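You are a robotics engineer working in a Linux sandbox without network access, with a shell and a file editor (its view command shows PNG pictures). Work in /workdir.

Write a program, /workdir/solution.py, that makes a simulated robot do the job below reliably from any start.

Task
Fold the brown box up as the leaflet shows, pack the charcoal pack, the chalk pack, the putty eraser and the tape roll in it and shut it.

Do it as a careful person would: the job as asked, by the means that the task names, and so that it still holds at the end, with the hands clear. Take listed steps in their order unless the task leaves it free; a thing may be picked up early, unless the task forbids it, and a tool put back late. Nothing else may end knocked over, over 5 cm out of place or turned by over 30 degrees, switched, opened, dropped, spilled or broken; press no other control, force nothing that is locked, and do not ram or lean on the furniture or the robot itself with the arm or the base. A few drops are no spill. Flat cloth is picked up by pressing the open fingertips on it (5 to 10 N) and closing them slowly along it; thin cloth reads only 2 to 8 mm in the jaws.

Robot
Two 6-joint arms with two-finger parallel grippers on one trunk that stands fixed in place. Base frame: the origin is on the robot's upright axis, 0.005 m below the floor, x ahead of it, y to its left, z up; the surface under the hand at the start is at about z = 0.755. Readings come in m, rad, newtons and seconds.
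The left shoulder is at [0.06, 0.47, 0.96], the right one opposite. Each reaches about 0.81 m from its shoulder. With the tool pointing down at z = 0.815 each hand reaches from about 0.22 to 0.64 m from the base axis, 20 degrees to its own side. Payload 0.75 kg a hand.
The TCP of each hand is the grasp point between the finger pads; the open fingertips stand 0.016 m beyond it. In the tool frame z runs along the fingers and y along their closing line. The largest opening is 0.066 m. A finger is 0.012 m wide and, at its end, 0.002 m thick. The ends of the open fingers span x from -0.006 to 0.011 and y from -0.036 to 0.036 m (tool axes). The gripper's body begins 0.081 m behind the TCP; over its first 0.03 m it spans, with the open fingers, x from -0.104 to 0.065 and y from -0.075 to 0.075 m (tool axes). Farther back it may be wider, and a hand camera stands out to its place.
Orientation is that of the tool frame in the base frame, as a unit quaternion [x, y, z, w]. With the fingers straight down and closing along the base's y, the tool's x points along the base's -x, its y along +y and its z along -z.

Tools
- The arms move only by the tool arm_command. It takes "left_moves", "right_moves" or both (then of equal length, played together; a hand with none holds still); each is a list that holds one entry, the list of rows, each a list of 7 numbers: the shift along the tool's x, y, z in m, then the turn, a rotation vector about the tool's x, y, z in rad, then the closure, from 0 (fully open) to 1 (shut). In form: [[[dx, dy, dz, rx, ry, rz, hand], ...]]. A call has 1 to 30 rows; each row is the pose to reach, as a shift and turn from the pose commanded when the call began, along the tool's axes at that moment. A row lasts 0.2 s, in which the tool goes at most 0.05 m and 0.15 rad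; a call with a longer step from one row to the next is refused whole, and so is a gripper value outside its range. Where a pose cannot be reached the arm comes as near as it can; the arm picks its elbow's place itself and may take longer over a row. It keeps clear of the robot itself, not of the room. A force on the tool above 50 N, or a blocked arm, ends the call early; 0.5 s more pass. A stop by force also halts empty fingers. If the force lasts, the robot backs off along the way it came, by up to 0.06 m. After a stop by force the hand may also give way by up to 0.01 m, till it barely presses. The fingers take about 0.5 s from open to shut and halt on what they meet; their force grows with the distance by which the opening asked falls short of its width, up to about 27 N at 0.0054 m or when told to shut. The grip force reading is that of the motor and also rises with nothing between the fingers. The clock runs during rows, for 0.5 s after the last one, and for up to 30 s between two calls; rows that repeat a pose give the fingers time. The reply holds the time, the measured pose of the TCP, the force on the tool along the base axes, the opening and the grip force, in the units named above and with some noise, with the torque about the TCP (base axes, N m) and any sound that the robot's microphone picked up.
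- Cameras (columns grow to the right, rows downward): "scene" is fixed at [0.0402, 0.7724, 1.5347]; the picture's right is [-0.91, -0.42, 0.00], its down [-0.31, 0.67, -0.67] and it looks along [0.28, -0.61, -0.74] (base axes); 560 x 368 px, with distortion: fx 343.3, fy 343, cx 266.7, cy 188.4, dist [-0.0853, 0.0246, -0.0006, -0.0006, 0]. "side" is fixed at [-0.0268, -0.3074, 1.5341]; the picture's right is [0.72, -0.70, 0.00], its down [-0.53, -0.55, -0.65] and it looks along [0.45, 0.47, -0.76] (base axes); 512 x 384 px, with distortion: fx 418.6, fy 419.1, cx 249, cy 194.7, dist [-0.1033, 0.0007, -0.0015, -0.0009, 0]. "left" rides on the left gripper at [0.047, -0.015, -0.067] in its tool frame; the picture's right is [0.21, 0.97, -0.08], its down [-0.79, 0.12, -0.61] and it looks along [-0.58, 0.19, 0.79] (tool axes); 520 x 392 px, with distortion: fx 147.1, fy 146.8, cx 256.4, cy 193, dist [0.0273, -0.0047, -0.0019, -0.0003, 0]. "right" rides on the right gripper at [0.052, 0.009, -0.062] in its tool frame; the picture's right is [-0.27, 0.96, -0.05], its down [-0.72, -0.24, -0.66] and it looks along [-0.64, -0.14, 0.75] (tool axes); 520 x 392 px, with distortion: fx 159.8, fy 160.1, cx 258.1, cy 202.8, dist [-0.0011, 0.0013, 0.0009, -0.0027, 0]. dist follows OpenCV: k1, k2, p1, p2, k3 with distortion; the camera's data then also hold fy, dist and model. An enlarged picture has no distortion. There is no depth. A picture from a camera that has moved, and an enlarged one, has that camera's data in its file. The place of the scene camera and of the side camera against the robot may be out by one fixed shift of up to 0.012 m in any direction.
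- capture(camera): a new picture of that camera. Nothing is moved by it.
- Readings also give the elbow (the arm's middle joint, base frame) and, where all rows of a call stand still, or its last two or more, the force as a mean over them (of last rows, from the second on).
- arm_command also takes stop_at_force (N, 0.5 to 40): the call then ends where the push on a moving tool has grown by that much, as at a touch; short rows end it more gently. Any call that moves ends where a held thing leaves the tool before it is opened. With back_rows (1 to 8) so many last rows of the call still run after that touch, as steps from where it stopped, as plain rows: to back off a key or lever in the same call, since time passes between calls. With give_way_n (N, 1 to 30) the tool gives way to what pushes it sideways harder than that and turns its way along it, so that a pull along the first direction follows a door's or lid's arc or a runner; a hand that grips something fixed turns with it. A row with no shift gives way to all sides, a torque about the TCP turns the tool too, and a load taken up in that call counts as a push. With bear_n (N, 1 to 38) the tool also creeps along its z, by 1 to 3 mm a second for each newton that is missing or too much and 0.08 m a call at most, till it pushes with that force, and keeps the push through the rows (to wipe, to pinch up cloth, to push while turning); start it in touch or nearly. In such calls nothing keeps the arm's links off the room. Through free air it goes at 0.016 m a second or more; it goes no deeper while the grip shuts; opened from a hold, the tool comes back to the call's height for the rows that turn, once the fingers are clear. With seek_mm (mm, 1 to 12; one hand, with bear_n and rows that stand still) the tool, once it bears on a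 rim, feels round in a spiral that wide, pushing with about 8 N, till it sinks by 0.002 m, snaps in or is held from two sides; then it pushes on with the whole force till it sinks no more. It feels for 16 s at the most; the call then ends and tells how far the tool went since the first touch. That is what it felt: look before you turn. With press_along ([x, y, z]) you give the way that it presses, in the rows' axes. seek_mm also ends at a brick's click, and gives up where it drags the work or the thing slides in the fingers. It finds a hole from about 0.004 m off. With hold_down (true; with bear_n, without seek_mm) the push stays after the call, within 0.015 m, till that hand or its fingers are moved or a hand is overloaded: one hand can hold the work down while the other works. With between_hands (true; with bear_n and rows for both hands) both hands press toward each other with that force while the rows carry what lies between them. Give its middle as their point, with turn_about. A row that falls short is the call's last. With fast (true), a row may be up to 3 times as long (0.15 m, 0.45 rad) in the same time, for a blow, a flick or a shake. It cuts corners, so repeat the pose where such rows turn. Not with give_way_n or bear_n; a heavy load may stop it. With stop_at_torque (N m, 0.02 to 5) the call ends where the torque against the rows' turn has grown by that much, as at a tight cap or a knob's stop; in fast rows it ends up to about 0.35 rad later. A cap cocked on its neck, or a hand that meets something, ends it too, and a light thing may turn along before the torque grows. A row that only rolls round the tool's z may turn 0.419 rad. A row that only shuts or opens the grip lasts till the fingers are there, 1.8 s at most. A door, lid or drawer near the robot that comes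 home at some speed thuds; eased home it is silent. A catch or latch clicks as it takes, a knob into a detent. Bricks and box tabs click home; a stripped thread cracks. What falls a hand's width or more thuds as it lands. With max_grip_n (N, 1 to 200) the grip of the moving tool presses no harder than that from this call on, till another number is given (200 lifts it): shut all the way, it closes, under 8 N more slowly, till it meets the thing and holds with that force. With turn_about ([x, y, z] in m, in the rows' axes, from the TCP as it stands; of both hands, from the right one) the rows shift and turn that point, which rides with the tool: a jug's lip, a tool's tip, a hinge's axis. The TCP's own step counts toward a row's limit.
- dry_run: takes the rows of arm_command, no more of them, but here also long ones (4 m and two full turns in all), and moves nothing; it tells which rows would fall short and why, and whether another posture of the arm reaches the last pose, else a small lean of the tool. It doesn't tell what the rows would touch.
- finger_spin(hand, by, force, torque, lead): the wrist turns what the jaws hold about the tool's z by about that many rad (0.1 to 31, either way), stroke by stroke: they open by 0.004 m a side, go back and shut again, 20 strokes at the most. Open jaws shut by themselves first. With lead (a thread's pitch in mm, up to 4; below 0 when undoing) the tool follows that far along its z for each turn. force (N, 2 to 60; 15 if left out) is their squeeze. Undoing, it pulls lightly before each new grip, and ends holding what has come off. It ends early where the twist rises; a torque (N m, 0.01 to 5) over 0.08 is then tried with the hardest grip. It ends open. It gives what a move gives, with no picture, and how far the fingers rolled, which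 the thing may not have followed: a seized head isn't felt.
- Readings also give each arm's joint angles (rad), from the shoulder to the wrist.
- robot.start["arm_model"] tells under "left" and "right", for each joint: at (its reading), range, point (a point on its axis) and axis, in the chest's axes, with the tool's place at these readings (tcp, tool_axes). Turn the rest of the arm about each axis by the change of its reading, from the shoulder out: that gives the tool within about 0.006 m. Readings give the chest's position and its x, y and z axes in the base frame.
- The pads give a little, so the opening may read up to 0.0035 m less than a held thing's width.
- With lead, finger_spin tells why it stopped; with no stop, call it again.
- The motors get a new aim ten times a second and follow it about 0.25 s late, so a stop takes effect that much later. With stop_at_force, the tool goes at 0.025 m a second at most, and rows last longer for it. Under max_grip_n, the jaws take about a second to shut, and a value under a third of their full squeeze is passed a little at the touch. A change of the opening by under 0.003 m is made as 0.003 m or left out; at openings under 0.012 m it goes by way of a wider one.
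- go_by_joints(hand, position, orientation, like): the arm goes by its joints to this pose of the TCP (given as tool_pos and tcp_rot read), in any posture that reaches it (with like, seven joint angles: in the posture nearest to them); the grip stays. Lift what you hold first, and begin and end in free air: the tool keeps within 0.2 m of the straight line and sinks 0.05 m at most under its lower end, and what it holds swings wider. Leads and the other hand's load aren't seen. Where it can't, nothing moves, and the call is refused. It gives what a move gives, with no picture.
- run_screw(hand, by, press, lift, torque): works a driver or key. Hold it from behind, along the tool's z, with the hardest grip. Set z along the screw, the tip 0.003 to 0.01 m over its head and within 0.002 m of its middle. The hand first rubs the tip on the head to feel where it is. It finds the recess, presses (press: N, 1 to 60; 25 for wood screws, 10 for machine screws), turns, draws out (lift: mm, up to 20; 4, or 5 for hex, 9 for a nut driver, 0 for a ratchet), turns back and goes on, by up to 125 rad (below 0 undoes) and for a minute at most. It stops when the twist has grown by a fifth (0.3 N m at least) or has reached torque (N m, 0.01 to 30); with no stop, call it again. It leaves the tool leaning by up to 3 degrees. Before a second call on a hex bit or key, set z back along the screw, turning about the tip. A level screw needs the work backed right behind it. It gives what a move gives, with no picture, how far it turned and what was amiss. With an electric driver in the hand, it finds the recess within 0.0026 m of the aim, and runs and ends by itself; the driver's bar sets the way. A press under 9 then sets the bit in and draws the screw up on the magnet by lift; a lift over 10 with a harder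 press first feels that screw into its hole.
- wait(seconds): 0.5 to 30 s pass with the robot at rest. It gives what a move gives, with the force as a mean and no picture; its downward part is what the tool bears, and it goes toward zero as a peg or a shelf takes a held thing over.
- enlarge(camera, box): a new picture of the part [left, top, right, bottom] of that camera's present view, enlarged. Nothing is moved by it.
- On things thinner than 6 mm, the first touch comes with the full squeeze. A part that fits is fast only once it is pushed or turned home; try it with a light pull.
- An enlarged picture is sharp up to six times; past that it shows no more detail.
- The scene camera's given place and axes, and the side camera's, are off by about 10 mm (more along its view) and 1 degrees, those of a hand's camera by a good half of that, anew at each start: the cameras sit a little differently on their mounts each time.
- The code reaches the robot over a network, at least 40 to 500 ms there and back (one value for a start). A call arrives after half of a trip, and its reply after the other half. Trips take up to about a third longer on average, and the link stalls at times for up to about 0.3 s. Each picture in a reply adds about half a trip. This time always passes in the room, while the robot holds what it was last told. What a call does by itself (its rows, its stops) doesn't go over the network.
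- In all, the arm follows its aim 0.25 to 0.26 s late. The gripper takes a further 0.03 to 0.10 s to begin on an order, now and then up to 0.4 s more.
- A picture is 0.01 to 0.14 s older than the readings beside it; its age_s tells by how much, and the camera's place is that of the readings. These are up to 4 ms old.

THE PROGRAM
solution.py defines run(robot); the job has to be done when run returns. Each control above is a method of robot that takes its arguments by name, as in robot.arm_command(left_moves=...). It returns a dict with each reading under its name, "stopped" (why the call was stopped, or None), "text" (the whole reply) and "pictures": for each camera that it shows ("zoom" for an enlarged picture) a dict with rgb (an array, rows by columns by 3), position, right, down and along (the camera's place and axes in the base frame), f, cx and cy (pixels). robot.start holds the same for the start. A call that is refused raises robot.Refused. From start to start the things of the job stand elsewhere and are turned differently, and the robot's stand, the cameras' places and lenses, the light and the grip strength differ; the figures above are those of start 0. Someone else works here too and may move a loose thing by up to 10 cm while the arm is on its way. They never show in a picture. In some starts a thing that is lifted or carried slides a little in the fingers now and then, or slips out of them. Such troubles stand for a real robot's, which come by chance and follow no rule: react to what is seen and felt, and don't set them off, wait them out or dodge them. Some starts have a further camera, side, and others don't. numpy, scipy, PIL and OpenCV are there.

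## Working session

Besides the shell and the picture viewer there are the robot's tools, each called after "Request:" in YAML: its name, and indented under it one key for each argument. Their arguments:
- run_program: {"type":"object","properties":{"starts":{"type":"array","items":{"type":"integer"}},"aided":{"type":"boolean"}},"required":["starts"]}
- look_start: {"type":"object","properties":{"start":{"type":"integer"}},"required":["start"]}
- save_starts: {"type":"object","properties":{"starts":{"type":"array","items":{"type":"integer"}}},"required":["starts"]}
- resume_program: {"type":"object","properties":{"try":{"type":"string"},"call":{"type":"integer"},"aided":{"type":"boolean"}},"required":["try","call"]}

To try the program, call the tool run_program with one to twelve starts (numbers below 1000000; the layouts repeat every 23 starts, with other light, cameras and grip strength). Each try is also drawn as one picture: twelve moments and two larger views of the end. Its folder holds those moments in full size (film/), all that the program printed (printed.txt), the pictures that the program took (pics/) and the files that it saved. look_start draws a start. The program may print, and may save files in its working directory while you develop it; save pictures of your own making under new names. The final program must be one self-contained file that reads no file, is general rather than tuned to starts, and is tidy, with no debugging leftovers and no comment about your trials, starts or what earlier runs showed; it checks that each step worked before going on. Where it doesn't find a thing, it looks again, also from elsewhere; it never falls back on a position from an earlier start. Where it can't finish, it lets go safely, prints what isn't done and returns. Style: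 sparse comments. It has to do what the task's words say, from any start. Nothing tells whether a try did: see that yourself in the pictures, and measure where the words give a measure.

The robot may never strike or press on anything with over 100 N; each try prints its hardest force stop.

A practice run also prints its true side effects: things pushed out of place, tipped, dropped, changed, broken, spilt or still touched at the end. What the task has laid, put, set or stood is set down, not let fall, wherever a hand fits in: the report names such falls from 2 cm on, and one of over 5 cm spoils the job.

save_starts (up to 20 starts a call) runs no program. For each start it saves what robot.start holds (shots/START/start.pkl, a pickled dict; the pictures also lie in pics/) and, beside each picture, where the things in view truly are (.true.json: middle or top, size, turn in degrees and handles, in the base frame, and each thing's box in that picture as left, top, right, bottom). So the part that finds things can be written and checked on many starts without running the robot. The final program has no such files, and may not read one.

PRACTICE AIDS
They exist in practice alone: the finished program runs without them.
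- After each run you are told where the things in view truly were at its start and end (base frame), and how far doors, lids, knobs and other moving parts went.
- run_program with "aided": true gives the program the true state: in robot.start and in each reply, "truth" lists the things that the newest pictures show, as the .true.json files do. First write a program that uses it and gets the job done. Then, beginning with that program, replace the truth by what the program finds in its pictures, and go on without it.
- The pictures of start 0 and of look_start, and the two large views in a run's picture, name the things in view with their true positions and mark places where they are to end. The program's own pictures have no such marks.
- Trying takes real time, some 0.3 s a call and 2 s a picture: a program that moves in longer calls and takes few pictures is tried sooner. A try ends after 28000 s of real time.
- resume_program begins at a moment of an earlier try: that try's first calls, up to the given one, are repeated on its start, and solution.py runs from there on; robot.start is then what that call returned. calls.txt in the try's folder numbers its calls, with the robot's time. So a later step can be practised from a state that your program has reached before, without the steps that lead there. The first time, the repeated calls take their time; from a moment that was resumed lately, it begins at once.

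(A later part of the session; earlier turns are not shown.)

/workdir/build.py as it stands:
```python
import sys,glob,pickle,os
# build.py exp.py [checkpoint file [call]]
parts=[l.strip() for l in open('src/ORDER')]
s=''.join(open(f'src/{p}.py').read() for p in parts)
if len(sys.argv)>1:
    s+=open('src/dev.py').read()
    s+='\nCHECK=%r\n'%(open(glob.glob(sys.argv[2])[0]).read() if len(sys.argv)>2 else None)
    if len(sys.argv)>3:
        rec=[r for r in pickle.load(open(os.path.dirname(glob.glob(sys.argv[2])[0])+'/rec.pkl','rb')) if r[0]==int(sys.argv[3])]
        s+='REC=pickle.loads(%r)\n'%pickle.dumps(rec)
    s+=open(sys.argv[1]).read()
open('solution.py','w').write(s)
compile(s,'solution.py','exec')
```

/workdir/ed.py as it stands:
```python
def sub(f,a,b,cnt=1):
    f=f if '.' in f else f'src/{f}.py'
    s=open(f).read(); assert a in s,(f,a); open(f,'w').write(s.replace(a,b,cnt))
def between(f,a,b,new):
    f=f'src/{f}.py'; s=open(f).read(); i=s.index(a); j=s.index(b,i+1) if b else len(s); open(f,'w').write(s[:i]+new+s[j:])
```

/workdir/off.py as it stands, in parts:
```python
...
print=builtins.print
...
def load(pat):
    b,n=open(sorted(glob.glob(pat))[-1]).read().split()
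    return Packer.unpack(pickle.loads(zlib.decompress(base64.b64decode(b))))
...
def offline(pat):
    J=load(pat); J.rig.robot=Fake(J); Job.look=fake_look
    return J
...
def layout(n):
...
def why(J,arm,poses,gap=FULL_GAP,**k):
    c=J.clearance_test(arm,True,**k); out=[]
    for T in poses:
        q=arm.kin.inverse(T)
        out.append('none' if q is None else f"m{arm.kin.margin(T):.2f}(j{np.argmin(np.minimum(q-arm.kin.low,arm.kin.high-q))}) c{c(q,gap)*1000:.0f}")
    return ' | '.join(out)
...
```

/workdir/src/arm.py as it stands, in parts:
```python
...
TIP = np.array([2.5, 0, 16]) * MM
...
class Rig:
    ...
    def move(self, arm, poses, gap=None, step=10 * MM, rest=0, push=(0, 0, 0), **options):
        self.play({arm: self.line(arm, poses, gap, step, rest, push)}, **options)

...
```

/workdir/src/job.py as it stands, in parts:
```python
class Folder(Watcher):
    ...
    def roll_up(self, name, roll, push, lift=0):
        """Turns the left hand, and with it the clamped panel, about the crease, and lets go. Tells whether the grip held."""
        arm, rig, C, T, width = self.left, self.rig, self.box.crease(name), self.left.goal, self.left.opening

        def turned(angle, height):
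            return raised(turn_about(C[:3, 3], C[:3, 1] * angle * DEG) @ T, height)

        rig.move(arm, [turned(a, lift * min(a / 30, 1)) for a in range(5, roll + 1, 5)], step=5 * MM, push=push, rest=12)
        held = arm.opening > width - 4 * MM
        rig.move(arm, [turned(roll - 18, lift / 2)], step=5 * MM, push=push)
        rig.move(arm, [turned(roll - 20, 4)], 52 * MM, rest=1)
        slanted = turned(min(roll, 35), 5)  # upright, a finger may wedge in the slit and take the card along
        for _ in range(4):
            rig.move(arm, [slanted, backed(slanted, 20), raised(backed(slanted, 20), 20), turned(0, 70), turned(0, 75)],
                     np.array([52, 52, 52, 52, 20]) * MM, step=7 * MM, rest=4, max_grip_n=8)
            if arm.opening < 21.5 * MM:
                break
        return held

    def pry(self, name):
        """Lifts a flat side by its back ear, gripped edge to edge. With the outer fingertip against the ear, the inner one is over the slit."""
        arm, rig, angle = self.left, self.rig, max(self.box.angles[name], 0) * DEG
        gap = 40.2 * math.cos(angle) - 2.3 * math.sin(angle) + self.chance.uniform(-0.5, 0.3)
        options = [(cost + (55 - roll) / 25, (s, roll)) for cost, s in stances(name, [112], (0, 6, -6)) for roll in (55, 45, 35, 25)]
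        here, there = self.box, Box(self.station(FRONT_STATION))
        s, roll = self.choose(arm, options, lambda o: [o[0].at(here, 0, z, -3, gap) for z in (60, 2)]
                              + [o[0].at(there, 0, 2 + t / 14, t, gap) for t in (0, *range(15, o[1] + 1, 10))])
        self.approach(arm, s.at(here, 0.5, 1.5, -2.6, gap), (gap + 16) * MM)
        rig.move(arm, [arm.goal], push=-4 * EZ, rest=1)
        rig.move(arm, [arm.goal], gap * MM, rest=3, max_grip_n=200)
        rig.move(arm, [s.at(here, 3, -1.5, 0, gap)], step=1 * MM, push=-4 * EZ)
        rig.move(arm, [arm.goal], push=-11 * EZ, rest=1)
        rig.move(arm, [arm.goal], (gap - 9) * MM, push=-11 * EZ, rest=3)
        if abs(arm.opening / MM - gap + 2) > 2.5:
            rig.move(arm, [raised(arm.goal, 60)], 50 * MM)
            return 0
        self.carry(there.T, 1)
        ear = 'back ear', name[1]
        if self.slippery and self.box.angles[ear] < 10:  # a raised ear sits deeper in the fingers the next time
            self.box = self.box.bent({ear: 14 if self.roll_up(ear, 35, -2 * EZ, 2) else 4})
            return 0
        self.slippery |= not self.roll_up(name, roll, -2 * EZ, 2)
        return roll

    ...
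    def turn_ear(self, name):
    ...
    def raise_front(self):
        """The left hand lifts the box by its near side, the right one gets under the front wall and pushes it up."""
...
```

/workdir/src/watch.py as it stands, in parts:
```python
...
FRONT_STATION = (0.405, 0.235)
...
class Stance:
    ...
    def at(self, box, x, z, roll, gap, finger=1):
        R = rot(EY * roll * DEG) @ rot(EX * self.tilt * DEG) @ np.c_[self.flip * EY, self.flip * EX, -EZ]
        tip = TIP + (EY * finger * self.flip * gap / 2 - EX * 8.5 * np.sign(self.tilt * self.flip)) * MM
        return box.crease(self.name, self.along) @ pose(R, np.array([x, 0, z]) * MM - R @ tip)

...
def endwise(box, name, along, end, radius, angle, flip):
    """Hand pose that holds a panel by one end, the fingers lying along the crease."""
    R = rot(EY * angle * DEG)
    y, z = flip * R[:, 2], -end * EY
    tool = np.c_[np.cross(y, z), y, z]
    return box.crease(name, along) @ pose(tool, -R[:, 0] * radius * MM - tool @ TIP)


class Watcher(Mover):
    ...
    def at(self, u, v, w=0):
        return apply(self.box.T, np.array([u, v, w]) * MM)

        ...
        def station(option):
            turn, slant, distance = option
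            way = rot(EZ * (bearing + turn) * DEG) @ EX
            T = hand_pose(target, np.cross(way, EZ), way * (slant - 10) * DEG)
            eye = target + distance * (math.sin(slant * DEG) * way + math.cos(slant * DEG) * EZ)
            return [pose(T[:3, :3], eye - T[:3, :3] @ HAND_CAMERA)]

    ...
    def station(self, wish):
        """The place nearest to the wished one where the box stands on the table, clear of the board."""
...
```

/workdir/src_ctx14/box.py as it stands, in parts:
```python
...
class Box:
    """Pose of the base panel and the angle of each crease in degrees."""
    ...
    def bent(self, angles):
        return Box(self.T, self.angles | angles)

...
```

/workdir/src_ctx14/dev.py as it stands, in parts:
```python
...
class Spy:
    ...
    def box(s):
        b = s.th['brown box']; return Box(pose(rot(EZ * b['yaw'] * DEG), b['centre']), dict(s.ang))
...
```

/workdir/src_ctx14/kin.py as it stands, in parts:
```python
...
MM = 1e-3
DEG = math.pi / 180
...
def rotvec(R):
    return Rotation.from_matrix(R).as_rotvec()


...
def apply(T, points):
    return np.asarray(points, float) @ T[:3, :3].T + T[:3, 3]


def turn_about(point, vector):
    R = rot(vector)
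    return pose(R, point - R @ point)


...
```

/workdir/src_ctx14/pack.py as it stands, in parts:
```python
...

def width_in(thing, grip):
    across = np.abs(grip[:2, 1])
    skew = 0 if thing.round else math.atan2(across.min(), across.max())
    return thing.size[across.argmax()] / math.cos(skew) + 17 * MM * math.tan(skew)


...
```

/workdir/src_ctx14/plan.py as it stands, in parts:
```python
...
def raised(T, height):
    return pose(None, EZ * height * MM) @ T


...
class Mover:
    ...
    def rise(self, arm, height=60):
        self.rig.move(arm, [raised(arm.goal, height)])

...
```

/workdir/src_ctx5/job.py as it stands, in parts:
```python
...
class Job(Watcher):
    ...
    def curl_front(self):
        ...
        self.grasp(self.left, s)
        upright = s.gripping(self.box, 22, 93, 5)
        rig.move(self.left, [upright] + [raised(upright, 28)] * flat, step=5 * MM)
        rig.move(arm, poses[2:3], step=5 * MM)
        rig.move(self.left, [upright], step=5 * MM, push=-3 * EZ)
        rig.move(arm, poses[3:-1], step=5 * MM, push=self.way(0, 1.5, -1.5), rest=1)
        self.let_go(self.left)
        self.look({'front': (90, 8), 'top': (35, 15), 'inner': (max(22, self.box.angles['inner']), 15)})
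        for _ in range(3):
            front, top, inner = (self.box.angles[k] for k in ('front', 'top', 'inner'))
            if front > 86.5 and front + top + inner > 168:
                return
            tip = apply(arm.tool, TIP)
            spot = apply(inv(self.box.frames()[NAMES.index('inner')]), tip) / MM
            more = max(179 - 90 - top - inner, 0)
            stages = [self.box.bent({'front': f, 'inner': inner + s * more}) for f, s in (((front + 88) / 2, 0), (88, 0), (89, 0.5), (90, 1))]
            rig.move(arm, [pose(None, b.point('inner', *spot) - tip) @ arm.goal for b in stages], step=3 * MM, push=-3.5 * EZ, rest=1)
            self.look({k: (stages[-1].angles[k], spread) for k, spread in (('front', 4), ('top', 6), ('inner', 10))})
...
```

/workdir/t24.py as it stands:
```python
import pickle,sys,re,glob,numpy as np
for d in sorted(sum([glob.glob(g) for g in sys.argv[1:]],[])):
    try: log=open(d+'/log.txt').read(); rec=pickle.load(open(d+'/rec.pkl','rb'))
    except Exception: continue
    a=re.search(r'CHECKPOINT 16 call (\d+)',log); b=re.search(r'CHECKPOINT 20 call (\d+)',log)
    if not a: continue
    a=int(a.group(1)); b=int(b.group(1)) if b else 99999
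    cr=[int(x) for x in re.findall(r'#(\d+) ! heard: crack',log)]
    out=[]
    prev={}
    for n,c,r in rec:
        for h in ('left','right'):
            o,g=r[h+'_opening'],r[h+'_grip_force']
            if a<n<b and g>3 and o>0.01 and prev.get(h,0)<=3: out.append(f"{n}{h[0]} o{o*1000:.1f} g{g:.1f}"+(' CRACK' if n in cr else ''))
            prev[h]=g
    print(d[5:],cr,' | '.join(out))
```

Request:
resume_program:
  try: "101_start201"
  call: 226
  aided: true

```text
start 201: the program ran to its end; ended at 712 s after 128 calls; force stops 0; side effects: none; picture: runs/105_start201/film.png
truly, at the start (base frame, m): brown box middle [0.441, 0.307, 0.754], turned 4.0 degrees; charcoal pack middle [0.618, 0.036, 0.771], turned 110.0 degrees; brown box inside top [0.441, 0.309, 0.756], turned 4.0 degrees; chalk pack middle [0.548, -0.001, 0.77], turned -97.0 degrees; putty eraser middle [0.477, -0.033, 0.769], turned -158.0 degrees; tape roll middle [0.412, -0.042, 0.771], turned 166.0 degrees; narrow green board middle [0.512, -0.006, 0.757], turned -67.0 degrees; brown box left front ear middle [0.336, 0.178, 0.754], turned to -0.0 degrees (shut 90.0, open 0.0); red drape middle [0.552, -0.208, 0.771], its own corners [[0.517, -0.199, 0.753], [0.485, -0.275, 0.77], [0.637, -0.253, 0.753], [0.557, -0.117, 0.753]], 28% lying open; brown box left side middle [0.327, 0.299, 0.754], turned to 0.0 degrees (shut 90.0, open 0.0); brown box front wall middle [0.449, 0.188, 0.754], turned to -0.0 degrees (shut 90.0, open 0.0); brown box wall top middle [0.451, 0.163, 0.754], turned to 0.0 degrees (shut 90.0, open 0.0); brown box inner wall middle [0.453, 0.137, 0.754], turned to 0.0 degrees (shut 90.0, open 0.0); brown box left back ear middle [0.319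, 0.418, 0.754], turned to 0.0 degrees (shut 90.0, open 0.0); brown box right front ear middle [0.563, 0.194, 0.754], turned to -0.0 degrees (shut 90.0, open 0.0); brown box back wall middle [0.433, 0.426, 0.754], turned to -0.0 degrees (shut 90.0, open 0.0)
truly, at the end (base frame, m): brown box middle [0.404, 0.267, 0.754], turned -1.0 degrees; charcoal pack middle [0.618, 0.036, 0.771], turned 110.0 degrees; brown box inside top [0.404, 0.268, 0.756], turned -1.0 degrees; chalk pack middle [0.548, -0.001, 0.77], turned -97.0 degrees; putty eraser middle [0.477, -0.033, 0.769], turned -158.0 degrees; tape roll middle [0.412, -0.042, 0.771], turned 166.0 degrees; brown box right back ear middle [0.497, 0.384, 0.777], turned to 6.8 degrees (shut 90.0, open 0.0); brown box right side middle [0.499, 0.266, 0.777], turned to 80.7 degrees (shut 90.0, open 0.0); brown box back wall middle [0.405, 0.386, 0.754], turned to -0.1 degrees (shut 90.0, open 0.0); brown box left back ear middle [0.31, 0.386, 0.776], turned to -1.1 degrees (shut 90.0, open 0.0); brown box right lid wing middle [0.511, 0.502, 0.754], turned to 0.7 degrees (shut 90.0, open 0.0); brown box lid middle [0.406, 0.5, 0.754], turned to 0.1 degrees (shut 90.0, open 0.0); brown box left side middle [0.309, 0.267, 0.777], turned to 80.5 degrees (shut 90.0, open 0.0); brown box right front ear middle [0.499, 0.144, 0.776], turned to -1.3 degrees (shut 90.0, open 0.0); brown box front wall middle [0.403, 0.147, 0.754], turned to 0.7 degrees (shut 90.0, open 0.0); brown box left lid wing middle [0.302, 0.504, 0.754], turned to 0.8 degrees (shut 90.0, open 0.0)
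truly, parts that move: brown box left front ear turns from 90 (shut) to 0 (open) degrees: -0 at the start, -1.1 to -0 on the way, -1.1 at the end; brown box left side turns from 90 (shut) to 0 (open) degrees: 0 at the start, 0 to 80.7 on the way, 80.5 at the end; brown box front wall turns from 90 (shut) to 0 (open) degrees: -0 at the start, -0 to 0.8 on the way, 0.7 at the end; brown box wall top turns from 90 (shut) to 0 (open) degrees: 0 at the start, 0 to 0.1 on the way, 0.1 at the end; brown box inner wall turns from 90 (shut) to 0 (open) degrees: 0 at the start, 0 to 0.1 on the way, 0.1 at the end; brown box left back ear turns from 90 (shut) to 0 (open) degrees: 0 at the start, -1.1 to 0 on the way, -1.1 at the end; brown box right front ear turns from 90 (shut) to 0 (open) degrees: -0 at the start, -2.3 to 0.6 on the way, -1.3 at the end; brown box back wall turns from 90 (shut) to 0 (open) degrees: -0 at the start, -1.4 to -0 on the way, -0.1 at the end
```

```bash
cd /workdir; cut -c1-170 runs/105_start201/log.txt; for k in 205 209 210; do echo $k; grep -E 'TROUBLE|END|force on|crack|!' runs/101_start$k/log.txt | cut -c1-130; done; sed -n 76,200p runs/101_start204/log.txt | grep -E 'TROUBLE|END|force on|crack|!' | cut -c1-130 | tail -n +4 | head -12
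```

```text
#232 LOOK [394,265] 0 d[0,1] a0.93 s+=6(-1) be+=13(-0)
#248 test l: e[-1,0,-4] fz-4 o30.6 | box [388,270,754] -2 t0 s-=81 s+=13 be+=12
#250 test l: e[1,0,-6] fz-4 o19.8 | box [386,270,754] -2 t0 be+=10
#256 LOOK [385,269] -2 d[0,0] a0.92 s+=13(-1) be+=10(+0)
#271 test l: e[-4,0,-3] fz-5 o30.9 | box [397,266,754] -2 t0 s+=11 be+=22
#273 test l: e[-2,-1,0] fz-6 o31.2 | box [397,266,754] -2 t0 
#275 test l: e[-2,0,-1] fz-6 o30.6 | box [397,266,754] -2 t0 
#277 test l: e[-3,0,-3] fz-8 o22.4 | box [397,266,754] -2 t0 
#283 LOOK [396,265] -2 d[0,1] a0.94 s+=11(-0) be+=22(-1)
#300 test l: e[0,1,-7] fz-5 o31.0 | box [395,268,754] -1 t0 s+=36 be+=24
#302 test l: e[-3,-1,-9] fz-3 o31.5 | box [393,267,754] -1 t0 be+=18
#304 test l: e[1,-1,-7] fz-4 o31.8 | box [392,267,754] -1 t0 be+=16
#306 test l: e[-2,0,-8] fz-4 o23.7 | box [390,267,754] -1 t0 
55
#312 LOOK [389,266] -1 d[0,0] a0.94 s+=36(-0) be+=16(+0)
  #318 ! stopped in row 19 (left hand): the held thing left the tool; the commanded pose is now the measured one
  #320 ! stopped in row 4 (left hand): the held thing left the tool; the commanded pose is now the measured one
#324 test l: e[-3,-1,-7] fz-5 o31.0 | box [383,267,754] -2 t0 s+=57
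#326 test l: e[-1,0,-4] fz-5 o32.3 | box [383,267,754] -2 t0 
#328 test l: e[0,0,-5] fz-5 o31.7 | box [382,267,754] -2 t0 
#330 test l: e[0,0,-4] fz-3 o31.2 | box [382,267,754] -2 t0 
#337 LOOK [381,266] -2 d[0,1] a0.93 s+=57(+0) be+=15(+1)
#354 LOOK [403,266] -1 d[1,0] a0.96 s+=81(+1) be+=7(-0)
CHECKPOINT end call 354
205
  #130 ! stopped in row 11 (left hand): the held thing left the tool; the commanded pose is now the measured one
  #354 ! stopped in row 14 (left hand): the held thing left the tool; the commanded pose is now the measured one
  #492 ! stopped in row 7 (left hand): the held thing left the tool; the commanded pose is now the measured one
  #511 ! heard: click, click
#728 TROUBLE 17 the charcoal pack is no longer there @ pack:1954 transfer:1925 pick_up:1910
  #843 ! stopped in row 6 (right hand): the held thing left the tool; the commanded pose is now the measured one
#844 TROUBLE 20 the charcoal pack slipped out of the fingers @ pack:1954 transfer:1933
#END lid=94 w-=96 top=92 s-=90 flap=85 inner=87 fe-=90 front=89 be-=89 back=88 fe+=90
209
  #352 ! stopped in row 7 (right hand): the held thing left the tool; the commanded pose is now the measured one
#360 TROUBLE 7 the inner wall does not go down @ lock_front:1657 double_front:1645 pinch_front:1612
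  #391 ! stopped in row 2 (right hand): the held thing left the tool; the commanded pose is now the measured one
  #414 ! heard: click, click
#535 TROUBLE 12 a fold springs back too far @ start_wing:1720 confirm:1237
#END lid=94 top=92 w-=97 s-=90 flap=85 inner=87 front=89 fe-=90 back=88 be-=89 fe+=90
210
  #140 ! stopped in row 27 (left hand): the held thing left the tool; the commanded pose is now the measured one
  #356 ! stopped in row 5 (right hand): the held thing left the tool; the commanded pose is now the measured one
  #374 ! heard: click, click
#END lid=94 top=92 w-=96 s-=90 flap=86 inner=87 front=89 fe-=90 w+=98 back=88 s+=90 fe+=90 be-=89 be+=90
  #1538 ! stopped in row 2 (right hand): the held thing left the tool; the commanded pose is now the measured one
#1732 TROUBLE 21 the lid does not stay shut @ shut:2052
#END lid=86 w-=-9 flap=91 top=87 s-=89 inner=92 front=89 fe-=90 w+=88 back=88 s+=90 fe+=90 be-=89 be+=89
```

```bash
cd /workdir && cat > /tmp/e.py <<'EOF'
from ed import *
sub('job',"""step=7 * MM, rest=4, max_grip_n=8)
            if arm.opening < 21.5 * MM:""","""step=7 * MM, rest=4, max_grip_n=200)
            if arm.opening < 20.9 * MM:""")
sub('job',"for _ in range(4):\n            rig.move(arm, [slanted","for _ in range(3):\n            rig.move(arm, [slanted")
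EOF
PYTHONPATH=. python3 /tmp/e.py; sed -n 95,191p src/pack.py; grep -E 'THINGS' runs/101_start205/log.txt | cut -c1-150 | tail -8; python3 r2.py 101_start205 724 729 16 | cut -c1-80;  python3 r2.py 101_start205 838 846 16 | cut -c1-80; python3 t24.py 'runs/101_*' | cut -c1-200
```

```text
        """A slot for each thing within reach, well apart from the others. To repack is to move things that are in the way."""
        slots = {}
        for name in self.things:
            stay = [Slot(-3.0, *self.extent_in_box(name))] if self.packed(name) else []
            if repack:
                moves = self.slots(name, not stay, True)
            else:
                moves = [] if stay else self.slots(name, False) or self.slots(name, True)
            slots |= {name: stay + moves} if stay + moves else {}
        tables = {name: [np.array([s[i] for s in found]) for i in range(3)] for name, found in slots.items()}
        best = math.inf, {}
        for _ in range(500):
            plan, shares = {}, {}
            for noise, name in product((2, 0, 0), self.chance.permutation(list(slots))):
                cost, low, high = tables[name]
                crowding = sum(np.maximum(20 - apart(low, high, s.low, s.high) / MM, 0) ** 2 / 40 for k, s in plan.items() if k != name) + 0 * cost
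                i = np.argmin(cost + crowding + self.chance.uniform(0, noise, len(cost)))
                plan[name], shares[name] = slots[name][i], cost[i] + crowding[i] / 2
            best = min(best, (sum(shares.values()), plan), key=lambda b: b[0])
        return sorted([(str(name), slot) for name, slot in best[1].items() if slot.arm], key=lambda move: -move[1].cost)

    def viable(self, name, slot):
        pick, put = self.things[name].T @ slot.grip, self.box.T @ slot.place @ slot.held
        gaps = width_in(self.things[name], slot.grip) + 10 * MM, 0
        return (all(self.ease(slot.arm, [T, raised(T, 60)], gap, self.lone_clearance(slot.arm)) > -0.2 for T, gap in zip((pick, put), gaps))
                and self.finger_room(name, pick)[1] > 0
                and all(apart(slot.low, slot.high, *self.extent_in_box(k)) > 5 * MM for k in self.things if k != name))

    def next_move(self):
        for attempt in range(3):
            self.moves = self.arrange(attempt == 2) if attempt else self.moves
            for i, move in enumerate(self.moves):
                if self.viable(*move):
                    return self.moves.pop(i)
        raise OutOfReach('no hand can bring the remaining things into the box')

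    def check_place(self, name, arm):
        """A last look from the hand. Glare can mislead it, so a place that was doubted and then measured again is trusted."""
        views, thing = [self.snapshot(arm)], self.things[name]
        seen, clearness = fit_thing(views, name, thing, self.box, 20)
        bare = vote(views, self.box, apply(thing.T, thing.outline() * [0.7, 0.7, 1])[None], board_green).mean()
        if clearness > 0.5 and np.linalg.norm((thing.T - seen.T)[:3, 3]) < 9 * MM:
            thing.T = blend(thing.T, seen.T, 0.7)
        elif (clearness > 0.75 or bare > 0.25) and np.linalg.norm(thing.T[:3, 3] - self.doubted) > 9 * MM:
            self.doubted = thing.T[:3, 3]
            raise Trouble(f'the {name} is no longer there')

    def pick_up(self, name, slot):
        arm, rig, thing = slot.arm, self.rig, self.things[name]
        self.park(self.other(arm))
        self.travel(arm, raised(thing.T @ slot.grip, 55), FULL_GAP)
        self.check_place(name, arm)
        T, width = thing.T @ slot.grip, width_in(thing, slot.grip)
        gap = self.finger_room(name, T)[0]
        rig.move(arm, [raised(T, 24)], gap, rest=2)
        if arm.error()[2] > -9 * MM:
            rig.settle(arm, axes=(1, 1, 0.5))
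            rig.move(arm, [T], step=3 * MM)
        if arm.error()[2] > -8 * MM:
            rig.move(arm, [raised(T, -8 * abs(T[2, 1]))], 0, rest=8, max_grip_n=4.5 if name == 'charcoal pack' else 7)
        if arm.gap or not thing.size[:2].min() - 10 * MM < arm.opening < width + 8 * MM:
            rig.move(arm, [T], gap if arm.opening > 2 * MM else 0, rest=2)
            raise Trouble(f'the {name} is not in the fingers')

    def transfer(self, name, slot):
        arm, rig = slot.arm, self.rig
        self.pick_up(name, slot)
        width = arm.opening
        self.rise(arm, 55)
        thing, T = self.things.pop(name), self.box.T @ slot.place @ slot.held
        arm.load = apply(inv(slot.held), -thing.outline())
        if arm.opening > width - 8 * MM:
            self.approach(arm, raised(T, 1), 0, 60, 24)
        if arm.opening < width - 8 * MM:
            raise Trouble(f'the {name} slipped out of the fingers')
        if arm.error()[2] < -6 * MM:  # an end rests on a wall
            T = pose(None, -10 * MM * self.way(*np.sign(slot.place[:2, 3]))) @ T
            rig.move(arm, [raised(T, 8), raised(T, 1)], step=3 * MM)
        rig.move(arm, [raised(T, -1)], push=-2 * EZ, rest=1)
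        rig.move(arm, [raised(T, 1)], arm.opening + 11 * MM, rest=3)
        arm.load = np.zeros((0, 3))
        rig.move(arm, [raised(T, 66)], max_grip_n=22)
        self.things[name] = Thing(self.box.T @ slot.place, thing.size, thing.round)

    def pack(self, count):
        """Goes on until so many of the things lie in the box."""
        if not any(map(self.packed, self.things)):
            self.bring_to(PACK_STATION)
        for _ in range(5):
            if not self.fresh:
                self.look_for_things()
            self.fresh = sum(map(self.packed, self.things)) >= count
            if self.fresh:
                return
            self.far_limit = max(self.far_limit, *[t.T[0, 3] + 0.05 for t in self.things.values()])
            self.transfer(*self.next_move())
        raise Trouble('the things do not stay in the box')
#46 THINGS char [657,-211] d1 z-1 -0° | chal [564,-229] d2 z0 -1° | putt [474,-269] d2 z0 -0° | tape [413,-239] d2 z-1 0°
#726 THINGS char [657,-212] d2 z-1 -0° | chal [564,-228] d2 z0 -0° | putt [474,-269] d3 z-0 -0° | tape [414,-239] d3 z-1 0°
#751 THINGS char [628,-225] d3 z-1 -0° | chal [564,-229] d2 z0 -0° | putt [475,-269] d3 z-0 1° | tape [414,-239] d2 z-1 0°
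#780 THINGS char [628,-225] d3 z-1 -0° | chal [564,-229] d2 z0 -0° | putt [452,-48] d2 z1 -0° | tape [414,-239] d3 z-1 0°
#806 THINGS char [629,-224] d2 z-1 -0° | chal [383,53] d2 z-0 -0° | putt [452,-48] d2 z1 -0° | tape [414,-239] d3 z-1 0°
#835 THINGS char [629,-224] d3 z-1 1° | chal [383,53] d3 z-0 -0° | putt [452,-48] d1 z1 -0° | tape [380,-38] d2 z-0 0°
#870 THINGS char [631,-224] d2 z-1 -0° | chal [383,53] d3 z-0 1° | putt [453,-48] d1 z1 -0° | tape [380,-38] d2 z-0 0°
#901 THINGS char [439,42] d1 z-0 -1° | chal [383,53] d3 z-0 -0° | putt [452,-48] d1 z1 -0° | tape [380,-38] d2 z-0 0°
724 l [-160.1,195.4,334.3] lag[-3,4,8] F[10,-9,6] o65.9 g0 r [165.2,-376.7,185.2
726 r [-161.2,-405.8,336.2] lag[-3,-3,5] F[10,7,6] o65.5 g0
727 r [237.9,-316.4,68.1] lag[5,1,11] F[-29,-9,1] o65.5 g0
729 r [238.9,-317.8,71.7] lag[7,2,39] F[-2,1,-8] o65.5 g0
838 l [-160.2,195.2,336.0] lag[-3,4,7] F[9,-9,5] o65.9 g0 r [207.3,-329.1,32.8] 
839 r [210.7,-331.2,37.5] lag[6,-1,9] F[-25,-7,2] o54.0 g0
840 r [209.3,-330.8,36.1] lag[7,3,32] F[27,8,-6] o54.0 g0
841 r [207.7,-330.6,10.1] lag[3,1,7] F[-5,-3,5] o54.0 g0
842 r [207.2,-330.6,8.7] lag[4,1,8] F[-5,-2,3] o32.2 g5
843 l [-160.4,195.1,336.1] lag[0,0,4] F[-3,1,-4] o65.9 g0 r [210.0,-330.1,68.9] 
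844 l [-161.0,196.1,335.3] lag[-3,3,7] F[9,-9,8] o65.9 g0 r [209.8,-330.1,68.9] 
845 r [209.8,-330.0,69.7] lag[7,4,35] F[-9,-3,-6] o0.0 g0
846 r [209.4,-330.2,69.8] lag[7,4,38] F[0,0,-7] o0.0 g0
101_start204 [] 1306r o36.2 g6.6 | 1351l o51.1 g7.0 | 1394r o37.3 g9.6 | 1439r o35.6 g4.6
101_start205 [] 757r o43.7 g5.8 | 785r o38.5 g5.7 | 813r o48.8 g6.3 | 842r o32.2 g4.9 | 878r o32.2 g3.1
101_start209 [] 673r o38.0 g5.8 | 701r o30.2 g4.2 | 727r o45.0 g5.6 | 758r o47.3 g6.5
101_start210 [] 591r o35.8 g4.9 | 618r o47.0 g6.3 | 644r o39.4 g9.1 | 672r o40.6 g5.3
```

```bash
cd /workdir && cat t24.py; python3 t24.py 'runs/09[05]_*' | cut -c1-200; grep -n "max_grip_n" src_ctx13/pack.py src_ctx12/pack.py | cut -c1-160
```

```text
import pickle,sys,re,glob,numpy as np
for d in sorted(sum([glob.glob(g) for g in sys.argv[1:]],[])):
    try: log=open(d+'/log.txt').read(); rec=pickle.load(open(d+'/rec.pkl','rb'))
    except Exception: continue
    a=re.search(r'CHECKPOINT 16 call (\d+)',log); b=re.search(r'CHECKPOINT 20 call (\d+)',log)
    if not a: continue
    a=int(a.group(1)); b=int(b.group(1)) if b else 99999
    cr=[int(x) for x in re.findall(r'#(\d+) ! heard: crack',log)]
    out=[]
    prev={}
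    for n,c,r in rec:
        for h in ('left','right'):
            o,g=r[h+'_opening'],r[h+'_grip_force']
            if a<n<b and g>3 and o>0.01 and prev.get(h,0)<=3: out.append(f"{n}{h[0]} o{o*1000:.1f} g{g:.1f}"+(' CRACK' if n in cr else ''))
            prev[h]=g
    print(d[5:],cr,' | '.join(out))
090_start119 [] 628r o34.6 g8.0 | 680r o38.4 g8.2 | 707r o34.7 g8.4 | 733r o53.1 g8.3
090_start133 [] 687r o36.8 g9.3 | 715r o41.9 g8.2 | 742r o47.0 g9.2 | 773r o31.7 g8.9
090_start146 [] 593r o46.7 g9.4 | 619r o48.1 g8.4 | 647r o36.5 g8.3 | 672r o34.3 g7.5 | 755r o37.5 g7.4
090_start149 [] 624r o40.8 g8.0 | 652r o30.4 g9.1 | 654r o30.4 g8.9 | 682r o40.8 g9.0 | 715r o51.2 g8.2 | 740r o40.8 g8.6
090_start150 [] 671l o41.2 g8.5 | 701r o32.7 g8.2 | 731r o43.5 g9.2 | 759l o49.5 g8.8
090_start151 [] 687r o41.2 g9.1 | 713r o34.4 g7.4 | 741l o47.6 g9.2 | 794r o49.2 g9.2
090_start153 [] 628r o32.6 g7.7 | 659r o43.7 g9.1 | 684l o47.7 g8.3 | 715r o37.0 g9.5
090_start157 [] 637l o54.9 g8.1 | 664r o34.1 g10.5 | 692r o35.4 g8.9 | 718r o39.3 g8.9
095_start201 [767] 767l o31.4 g8.2 CRACK | 794r o40.3 g8.7 | 825l o45.4 g8.5 | 855l o53.0 g8.0
095_start204 [] 895r o34.6 g9.2 | 939l o51.1 g8.2 | 982r o38.3 g9.8 | 1027r o35.3 g9.1
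095_start207 [] 808r o49.6 g8.8 | 861r o41.2 g9.1 | 896r o40.8 g9.9 | 924l o34.4 g8.5
095_start209 [653] 592r o37.6 g9.4 | 625r o47.5 g9.7 | 653r o25.5 g9.4 CRACK | 682r o44.8 g9.9
095_start210 [599] 599r o30.5 g8.3 CRACK | 627r o47.5 g8.7 | 652r o39.4 g8.6 | 677r o40.3 g8.9
src_ctx13/pack.py:153:            rig.move(arm, [T], 0, rest=6, max_grip_n=10)
src_ctx12/pack.py:151:            rig.move(arm, [T], 0, rest=6, max_grip_n=10)
```

```bash
cd /workdir && cat > /tmp/e.py <<'EOF'
from ed import *
sub('pack',"""        width = arm.opening
        self.rise(arm, 55)
""","""        width = arm.opening
        rig.move(arm, [raised(arm.goal, 55)], max_grip_n=squeeze(name) + 1.5)
""")
sub('pack',"max_grip_n=4.5 if name == 'charcoal pack' else 7)","max_grip_n=squeeze(name))")
sub('pack',"def width_in(","""def squeeze(name):
    return 4.5 if name == 'charcoal pack' else 7


def width_in(""")
EOF
PYTHONPATH=. python3 /tmp/e.py; cat > /tmp/t.py <<'EOF'
exec(open('off.py').read())
L=pickle.load(open('layouts.pkl','rb')); done=set(); out=[]
for n in sorted(L):
    if n%23 in done: continue
    done.add(n%23); J=layout(n); r=[]
    first = -1 if J.at(-114, 112)[0] > 0.315 else 1
    for s in (first,-first):
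        try: r.append(J.pry(('side',s)))
        except Trouble as e: r.append(str(e)[:30])
        J.box=Box(J.station(FRONT_STATION),J.box.angles|{('side',s):81})
    for s in (-1,1):
        try: J.turn_ear(('front ear',s)); r.append('ok')
        except Trouble as e: r.append(str(e)[:30]); J.box=J.box.bent({('front ear',s):87})
    try: J.raise_front(); r.append('ok')
    except Trouble as e: r.append(str(e)[:30])
    print(n%23,(J.box.T[:2,3]*1000).round(),round(rotvec(J.box.T[:3,:3])[2]/DEG),*r)
EOF
time python3 /tmp/t.py
```

```text
0 [405. 235.] 0 55 55 ok ok ok
1 [405. 235.] 0 55 55 ok ok ok
2 [405. 235.] 0 55 55 ok ok ok
3 [405. 235.] 0 55 55 ok ok ok
4 [405. 235.] 0 55 55 ok ok ok
5 [405. 235.] 0 55 55 ok ok ok
6 [405. 235.] 0 55 55 ok ok ok
7 [415. 265.] -5 55 25 ok ok ok
8 [405. 235.] 0 55 55 ok ok ok
9 [405. 235.] 0 55 55 ok ok ok
10 [410. 245.] 5 55 55 ok ok ok
11 [405. 235.] 0 55 55 ok ok ok
12 [405. 245.] 0 55 55 ok ok ok
13 [415. 235.] -5 55 55 ok ok ok
14 [400. 280.] 0 55 55 ok ok ok
15 [405. 235.] 0 55 55 ok ok ok
16 [405. 235.] 0 55 55 ok ok ok
17 [400. 265.] -5 55 55 ok ok ok
18 [405. 235.] 0 55 55 ok ok ok
19 [405. 235.] 0 55 55 ok ok ok
real	0m31.172s
user	0m31.002s
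sys	0m0.096s
```

```bash
cd /workdir && cat > /tmp/e.py <<'EOF'
from ed import *
sub('job',"for t in (0, *range(15, o[1] + 1, 10))])","for t in np.linspace(0, o[1], 5)])")
EOF
PYTHONPATH=. python3 /tmp/e.py; python3 /tmp/t.py | grep -v "55 55 ok ok ok"; cat > /tmp/t2.py <<'EOF'
exec(open('off.py').read())
for run in ('101_start204','101_start205','095_start207'):
    J=offline(f'runs/{run}/ck_01.txt'); print(run,J.pry(('side',1)),(J.box.T[:2,3]*1000).round())
J=offline('runs/101_start204/ck_03.txt'); name=('front ear',1); arm=J.left
print(J.far_limit,J.edge)
def held(angle, flip, tilt, lift=0):
    T = endwise(J.box, name, (8 + lift), -1, 35, angle, flip)
    tip, closing = apply(T, TIP), T[:3, 1]
    return turn_about(tip, 0.7 * np.cross(closing, closing * [1, 1, 0])) @ turn_about(tip, closing * tilt * DEG) @ T
for flip in (1,-1):
    for tilt in (0,10,-10,20,-20): print(flip,tilt,why(J,arm,[held(0,flip,tilt,50)]+[held(a,flip,tilt) for a in np.linspace(0,146,6)],25*MM))
EOF
python3 /tmp/t2.py
```

```text
101_start204 55 [450. 235.]
101_start205 0 [420. 235.]
095_start207 55 [405. 235.]
0.7195870913333289 (np.float64(0.33358709133332887), np.float64(0.08000000000000035))
1 0 none | none | m0.09(j1) c65 | m0.15(j1) c66 | m0.17(j1) c67 | m0.19(j1) c66 | m0.22(j1) c65
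1 10 m-0.08(j1) c110 | m0.11(j1) c61 | m0.08(j1) c62 | none | none | none | none
1 -10 none | none | m0.07(j1) c65 | m0.25(j1) c67 | m0.34(j1) c69 | m0.37(j1) c68 | m0.37(j1) c65
1 20 m0.22(j1) c93 | m0.21(j1) c43 | m0.05(j1) c53 | none | none | none | none
1 -20 none | none | m0.00(j1) c63 | m0.32(j1) c66 | m0.45(j1) c56 | m0.50(j1) c61 | m0.48(j1) c63
-1 0 none | none | m0.09(j1) c59 | m0.17(j1) c59 | m0.19(j1) c62 | m-0.05(j5) c64 | m0.25(j1) c64
-1 10 none | none | m0.06(j1) c64 | m0.27(j1) c67 | m0.35(j1) c68 | m-0.05(j5) c67 | m0.39(j1) c65
-1 -10 none | m0.09(j1) c51 | m0.09(j1) c47 | m-0.08(j1) c50 | none | none | none
-1 20 none | none | m-0.01(j1) c62 | m0.32(j1) c65 | m0.46(j1) c61 | m-0.04(j5) c65 | m0.49(j1) c62
-1 -20 m0.21(j1) c86 | m0.20(j1) c39 | m0.06(j1) c34 | none | none | none | none
```

```bash
cd /workdir && rm -rf src_ctx14 && cp -r src src_ctx14 && python3 build.py && wc -l solution.py
```

```text
2167 solution.py
```

Request:
run_program:
  starts: [211,213,214,215,216,217,218,220,221,222]

```text
start 211: the program ran to its end; ended at 1775 s after 787 calls; force stops 0; side effects: none; picture: runs/106_start211/film.png
truly, at the start (base frame, m): brown box middle [0.434, 0.131, 0.757], turned -9.0 degrees; charcoal pack middle [0.55, -0.155, 0.773], turned -117.0 degrees; brown box inside top [0.434, 0.133, 0.758], turned -9.0 degrees; chalk pack middle [0.491, -0.142, 0.773], turned 78.0 degrees; putty eraser middle [0.386, -0.139, 0.772], turned -176.0 degrees; tape roll middle [0.318, -0.17, 0.773], turned -174.0 degrees; brown box left front ear middle [0.303, 0.028, 0.757], turned to -0.0 degrees (shut 90.0, open 0.0); brown box left side middle [0.321, 0.148, 0.757], turned to 0.0 degrees (shut 90.0, open 0.0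); narrow green board middle [0.435, -0.157, 0.759], turned -91.0 degrees; brown box front wall middle [0.416, 0.013, 0.757], turned to -0.0 degrees (shut 90.0, open 0.0); brown box wall top middle [0.412, -0.012, 0.757], turned to -0.0 degrees (shut 90.0, open 0.0); brown box inner wall middle [0.408, -0.037, 0.757], turned to 0.0 degrees (shut 90.0, open 0.0); brown box left back ear middle [0.339, 0.266, 0.757], turned to 0.0 degrees (shut 90.0, open 0.0); brown box back wall middle [0.452, 0.249, 0.757], turned to -0.0 degrees (shut 90.0, open 0.0); brown box right front ear middle [0.529, -0.006, 0.757], turned to -0.0 degrees (shut 90.0, open 0.0); red drape middle [0.413, -0.403, 0.774], its own corners [[0.381, -0.388, 0.756], [0.335, -0.456, 0.773], [0.487, -0.462, 0.756], [0.436, -0.315, 0.756]], 28% lying open
truly, at the end (base frame, m): brown box middle [0.387, 0.035, 0.757], turned 2.0 degrees; charcoal pack middle [0.55, -0.155, 0.773], turned -117.0 degrees; brown box inside top [0.387, 0.036, 0.758], turned 2.0 degrees; chalk pack middle [0.491, -0.142, 0.773], turned 78.0 degrees; putty eraser middle [0.386, -0.139, 0.772], turned -176.0 degrees; tape roll middle [0.425, 0.086, 0.768], turned -43.0 degrees; brown box lid flap middle [0.377, 0.329, 0.886], turned to 65.3 degrees (shut 90.0, open 0.0); brown box left lid wing middle [0.295, 0.242, 0.84], turned to 95.9 degrees (shut 90.0, open 0.0); brown box lid middle [0.38, 0.25, 0.824], turned to -1.4 degrees (shut 90.0, open 0.0); brown box right lid wing middle [0.464, 0.248, 0.84], turned to 98.3 degrees (shut 90.0, open 0.0); brown box left back ear middle [0.318, 0.128, 0.78], turned to 85.3 degrees (shut 90.0, open 0.0); red drape middle [0.413, -0.403, 0.774], its own corners [[0.381, -0.388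, 0.756], [0.335, -0.456, 0.773], [0.487, -0.462, 0.756], [0.436, -0.315, 0.756]], 28% lying open; brown box back wall middle [0.383, 0.151, 0.768], turned to 30.1 degrees (shut 90.0, open 0.0); brown box wall top middle [0.39, -0.059, 0.802], turned to 92.3 degrees (shut 90.0, open 0.0); brown box left front ear middle [0.327, -0.061, 0.78], turned to 89.6 degrees (shut 90.0, open 0.0); narrow green board middle [0.435, -0.157, 0.759], turned -91.0 degrees
truly, parts that move: brown box left front ear turns from 90 (shut) to 0 (open) degrees: -0 at the start, -3.4 to 145.7 on the way, 89.6 at the end; brown box left side turns from 90 (shut) to 0 (open) degrees: 0 at the start, 0 to 136.9 on the way, 89.6 at the end; brown box front wall turns from 90 (shut) to 0 (open) degrees: -0 at the start, -2.5 to 91.4 on the way, 89.4 at the end; brown box wall top turns from 90 (shut) to 0 (open) degrees: -0 at the start, -0.1 to 93.8 on the way, 92.3 at the end; brown box inner wall turns from 90 (shut) to 0 (open) degrees: 0 at the start, 0 to 129.9 on the way, 86.8 at the end; brown box left back ear turns from 90 (shut) to 0 (open) degrees: 0 at the start, -3.6 to 144.3 on the way, 85.3 at the end; brown box back wall turns from 90 (shut) to 0 (open) degrees: -0 at the start, -1.8 to 82.3 on the way, 30.1 at the end; brown box right front ear turns from 90 (shut) to 0 (open) degrees: -0 at the start, -5.8 to 145.5 on the way, 89.6 at the end
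Not done: packing the things and the steps after it (not to be seen: tape roll).

start 213: the program ran to its end; ended at 1763 s after 797 calls; force stops 0; side effects: none; picture: runs/106_start213/film.png
truly, at the start (base frame, m): brown box middle [0.417, 0.099, 0.752], turned 24.0 degrees; charcoal pack middle [0.599, -0.155, 0.767], turned 78.0 degrees; brown box inside top [0.416, 0.101, 0.754], turned 24.0 degrees; chalk pack middle [0.49, -0.16, 0.768], turned 119.0 degrees; putty eraser middle [0.409, -0.18, 0.768], turned 42.0 degrees; tape roll middle [0.334, -0.19, 0.768], turned -109.0 degrees; brown box left side middle [0.313, 0.053, 0.752], turned to 0.0 degrees (shut 90.0, open 0.0); brown box left back ear middle [0.265, 0.161, 0.752], turned to 0.0 degrees (shut 90.0, open 0.0); brown box back wall middle [0.368, 0.208, 0.752], turned to -0.0 degrees (shut 90.0, open 0.0); brown box left front ear middle [0.363, -0.059, 0.752], turned to -0.0 degrees (shut 90.0, open 0.0); brown box front wall middle [0.466, -0.01, 0.752], turned to -0.0 degrees (shut 90.0, open 0.0); brown box right side middle [0.521, 0.146, 0.752], turned to 0.0 degrees (shut 90.0, open 0.0); brown box right back ear middle [0.472, 0.254, 0.752], turned to 0.0 degrees (shut 90.0, open 0.0); brown box left lid wing middle [0.225, 0.272, 0.752], turned to 0.0 degrees (shut 90.0, open 0.0); brown box wall top middle [0.476, -0.033, 0.752], turned to 0.0 degrees (shut 90.0, open 0.0); brown box lid middle [0.322, 0.312, 0.752], turned to -0.0 degrees (shut 90.0, open 0.0)
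truly, at the end (base frame, m): brown box middle [0.4, 0.005, 0.752], turned 2.0 degrees; charcoal pack middle [0.447, 0.04, 0.763], turned 94.0 degrees; brown box inside top [0.4, 0.007, 0.754], turned 2.0 degrees; chalk pack middle [0.369, 0.036, 0.763], turned 2.0 degrees; putty eraser middle [0.421, -0.052, 0.763], turned 1.0 degrees; tape roll middle [0.352, -0.034, 0.763], turned -99.0 degrees; brown box left back ear middle [0.332, 0.097, 0.775], turned to 89.4 degrees (shut 90.0, open 0.0); brown box wall top middle [0.403, -0.089, 0.797], turned to 92.1 degrees (shut 90.0, open 0.0); brown box left front ear middle [0.34, -0.09, 0.775], turned to 89.6 degrees (shut 90.0, open 0.0); red drape middle [0.467, -0.407, 0.77], its own corners [[0.433, -0.393, 0.752], [0.391, -0.465, 0.768], [0.548, -0.463, 0.752], [0.483, -0.316, 0.752]], 29% lying open; brown box back wall middle [0.398, 0.103, 0.775], turned to 87.4 degrees (shut 90.0, open 0.0); brown box front wall middle [0.403, -0.092, 0.775], turned to 89.4 degrees (shut 90.0, open 0.0); brown box inner wall middle [0.403, -0.085, 0.775], turned to 87.0 degrees (shut 90.0, open 0.0); brown box lid flap middle [0.403, -0.08, 0.773], turned to 85.0 degrees (shut 90.0, open 0.0); narrow green board middle [0.467, -0.176, 0.755], turned -84.0 degrees; brown box right back ear middle [0.464, 0.1, 0.775], turned to 89.4 degrees (shut 90.0, open 0.0)
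truly, parts that move: brown box left side turns from 90 (shut) to 0 (open) degrees: 0 at the start, -0.1 to 137.4 on the way, 89.6 at the end; brown box left back ear turns from 90 (shut) to 0 (open) degrees: 0 at the start, -4.4 to 145.9 on the way, 89.4 at the end; brown box back wall turns from 90 (shut) to 0 (open) degrees: -0 at the start, -1.6 to 90.5 on the way, 87.4 at the end; brown box left front ear turns from 90 (shut) to 0 (open) degrees: -0 at the start, -4.2 to 146 on the way, 89.6 at the end; brown box front wall turns from 90 (shut) to 0 (open) degrees: -0 at the start, -2.3 to 90.7 on the way, 89.4 at the end; brown box right side turns from 90 (shut) to 0 (open) degrees: 0 at the start, 0 to 137.2 on the way, 89.6 at the end; brown box right back ear turns from 90 (shut) to 0 (open) degrees: 0 at the start, -4.1 to 145.6 on the way, 89.4 at the end; brown box left lid wing turns from 90 (shut) to 0 (open) degrees: 0 at the start, 0 to 163 on the way, 96.7 at the end

start 214: the program ran to its end; ended at 2166 s after 914 calls; force stops 0; side effects: none; picture: runs/106_start214/film.png
truly, at the start (base frame, m): brown box middle [0.491, 0.307, 0.761], turned 6.0 degrees; charcoal pack middle [0.591, -0.073, 0.777], turned -95.0 degrees; brown box inside top [0.491, 0.308, 0.763], turned 6.0 degrees; chalk pack middle [0.5, -0.068, 0.777], turned 83.0 degrees; putty eraser middle [0.44, -0.029, 0.776], turned 133.0 degrees; tape roll middle [0.34, -0.014, 0.777], turned -147.0 degrees; narrow green board middle [0.474, -0.05, 0.764], turned -99.0 degrees; brown box left side middle [0.377, 0.295, 0.761], turned to 0.0 degrees (shut 90.0, open 0.0); red drape middle [0.44, -0.262, 0.778], its own corners [[0.409, -0.244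, 0.76], [0.358, -0.309, 0.777], [0.511, -0.325, 0.76], [0.469, -0.176, 0.76]], 27% lying open; brown box left front ear middle [0.389, 0.174, 0.761], turned to -0.0 degrees (shut 90.0, open 0.0); brown box front wall middle [0.503, 0.188, 0.761], turned to -0.0 degrees (shut 90.0, open 0.0); brown box left back ear middle [0.365, 0.413, 0.761], turned to 0.0 degrees (shut 90.0, open 0.0); brown box wall top middle [0.505, 0.162, 0.761], turned to -0.0 degrees (shut 90.0, open 0.0); brown box inner wall middle [0.508, 0.137, 0.761], turned to 0.0 degrees (shut 90.0, open 0.0); brown box back wall middle [0.479, 0.425, 0.761], turned to -0.0 degrees (shut 90.0, open 0.0); brown box right side middle [0.604, 0.318, 0.761], turned to 0.0 degrees (shut 90.0, open 0.0)
truly, at the end (base frame, m): brown box middle [0.408, 0.142, 0.761], turned -3.0 degrees; brown box inside top [0.408, 0.144, 0.763], turned -3.0 degrees; chalk pack middle [0.438, 0.11, 0.772], turned 86.0 degrees; putty eraser middle [0.401, 0.198, 0.771], turned 101.0 degrees; tape roll middle [0.461, 0.192, 0.772], turned -151.0 degrees; brown box left back ear middle [0.346, 0.239, 0.784], turned to 89.4 degrees (shut 90.0, open 0.0); brown box left lid wing middle [0.323, 0.151, 0.785], turned to 95.7 degrees (shut 90.0, open 0.0); brown box left side middle [0.316, 0.147, 0.784], turned to 89.7 degrees (shut 90.0, open 0.0); brown box back wall middle [0.413, 0.24, 0.784], turned to 87.4 degrees (shut 90.0, open 0.0); brown box lid middle [0.408, 0.15, 0.803], turned to 94.7 degrees (shut 90.0, open 0.0); red drape middle [0.44, -0.262, 0.778], its own corners [[0.409, -0.244, 0.76], [0.358, -0.309, 0.777], [0.511, -0.325, 0.76], [0.469, -0.176, 0.76]], 27% lying open; brown box right back ear middle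 [0.478, 0.232, 0.784], turned to 89.4 degrees (shut 90.0, open 0.0); brown box left front ear middle [0.34, 0.052, 0.784], turned to 89.6 degrees (shut 90.0, open 0.0); brown box wall top middle [0.403, 0.049, 0.806], turned to 94.6 degrees (shut 90.0, open 0.0); brown box right lid wing middle [0.492, 0.143, 0.785], turned to 97.8 degrees (shut 90.0, open 0.0); brown box lid flap middle [0.403, 0.057, 0.781], turned to 84.9 degrees (shut 90.0, open 0.0)
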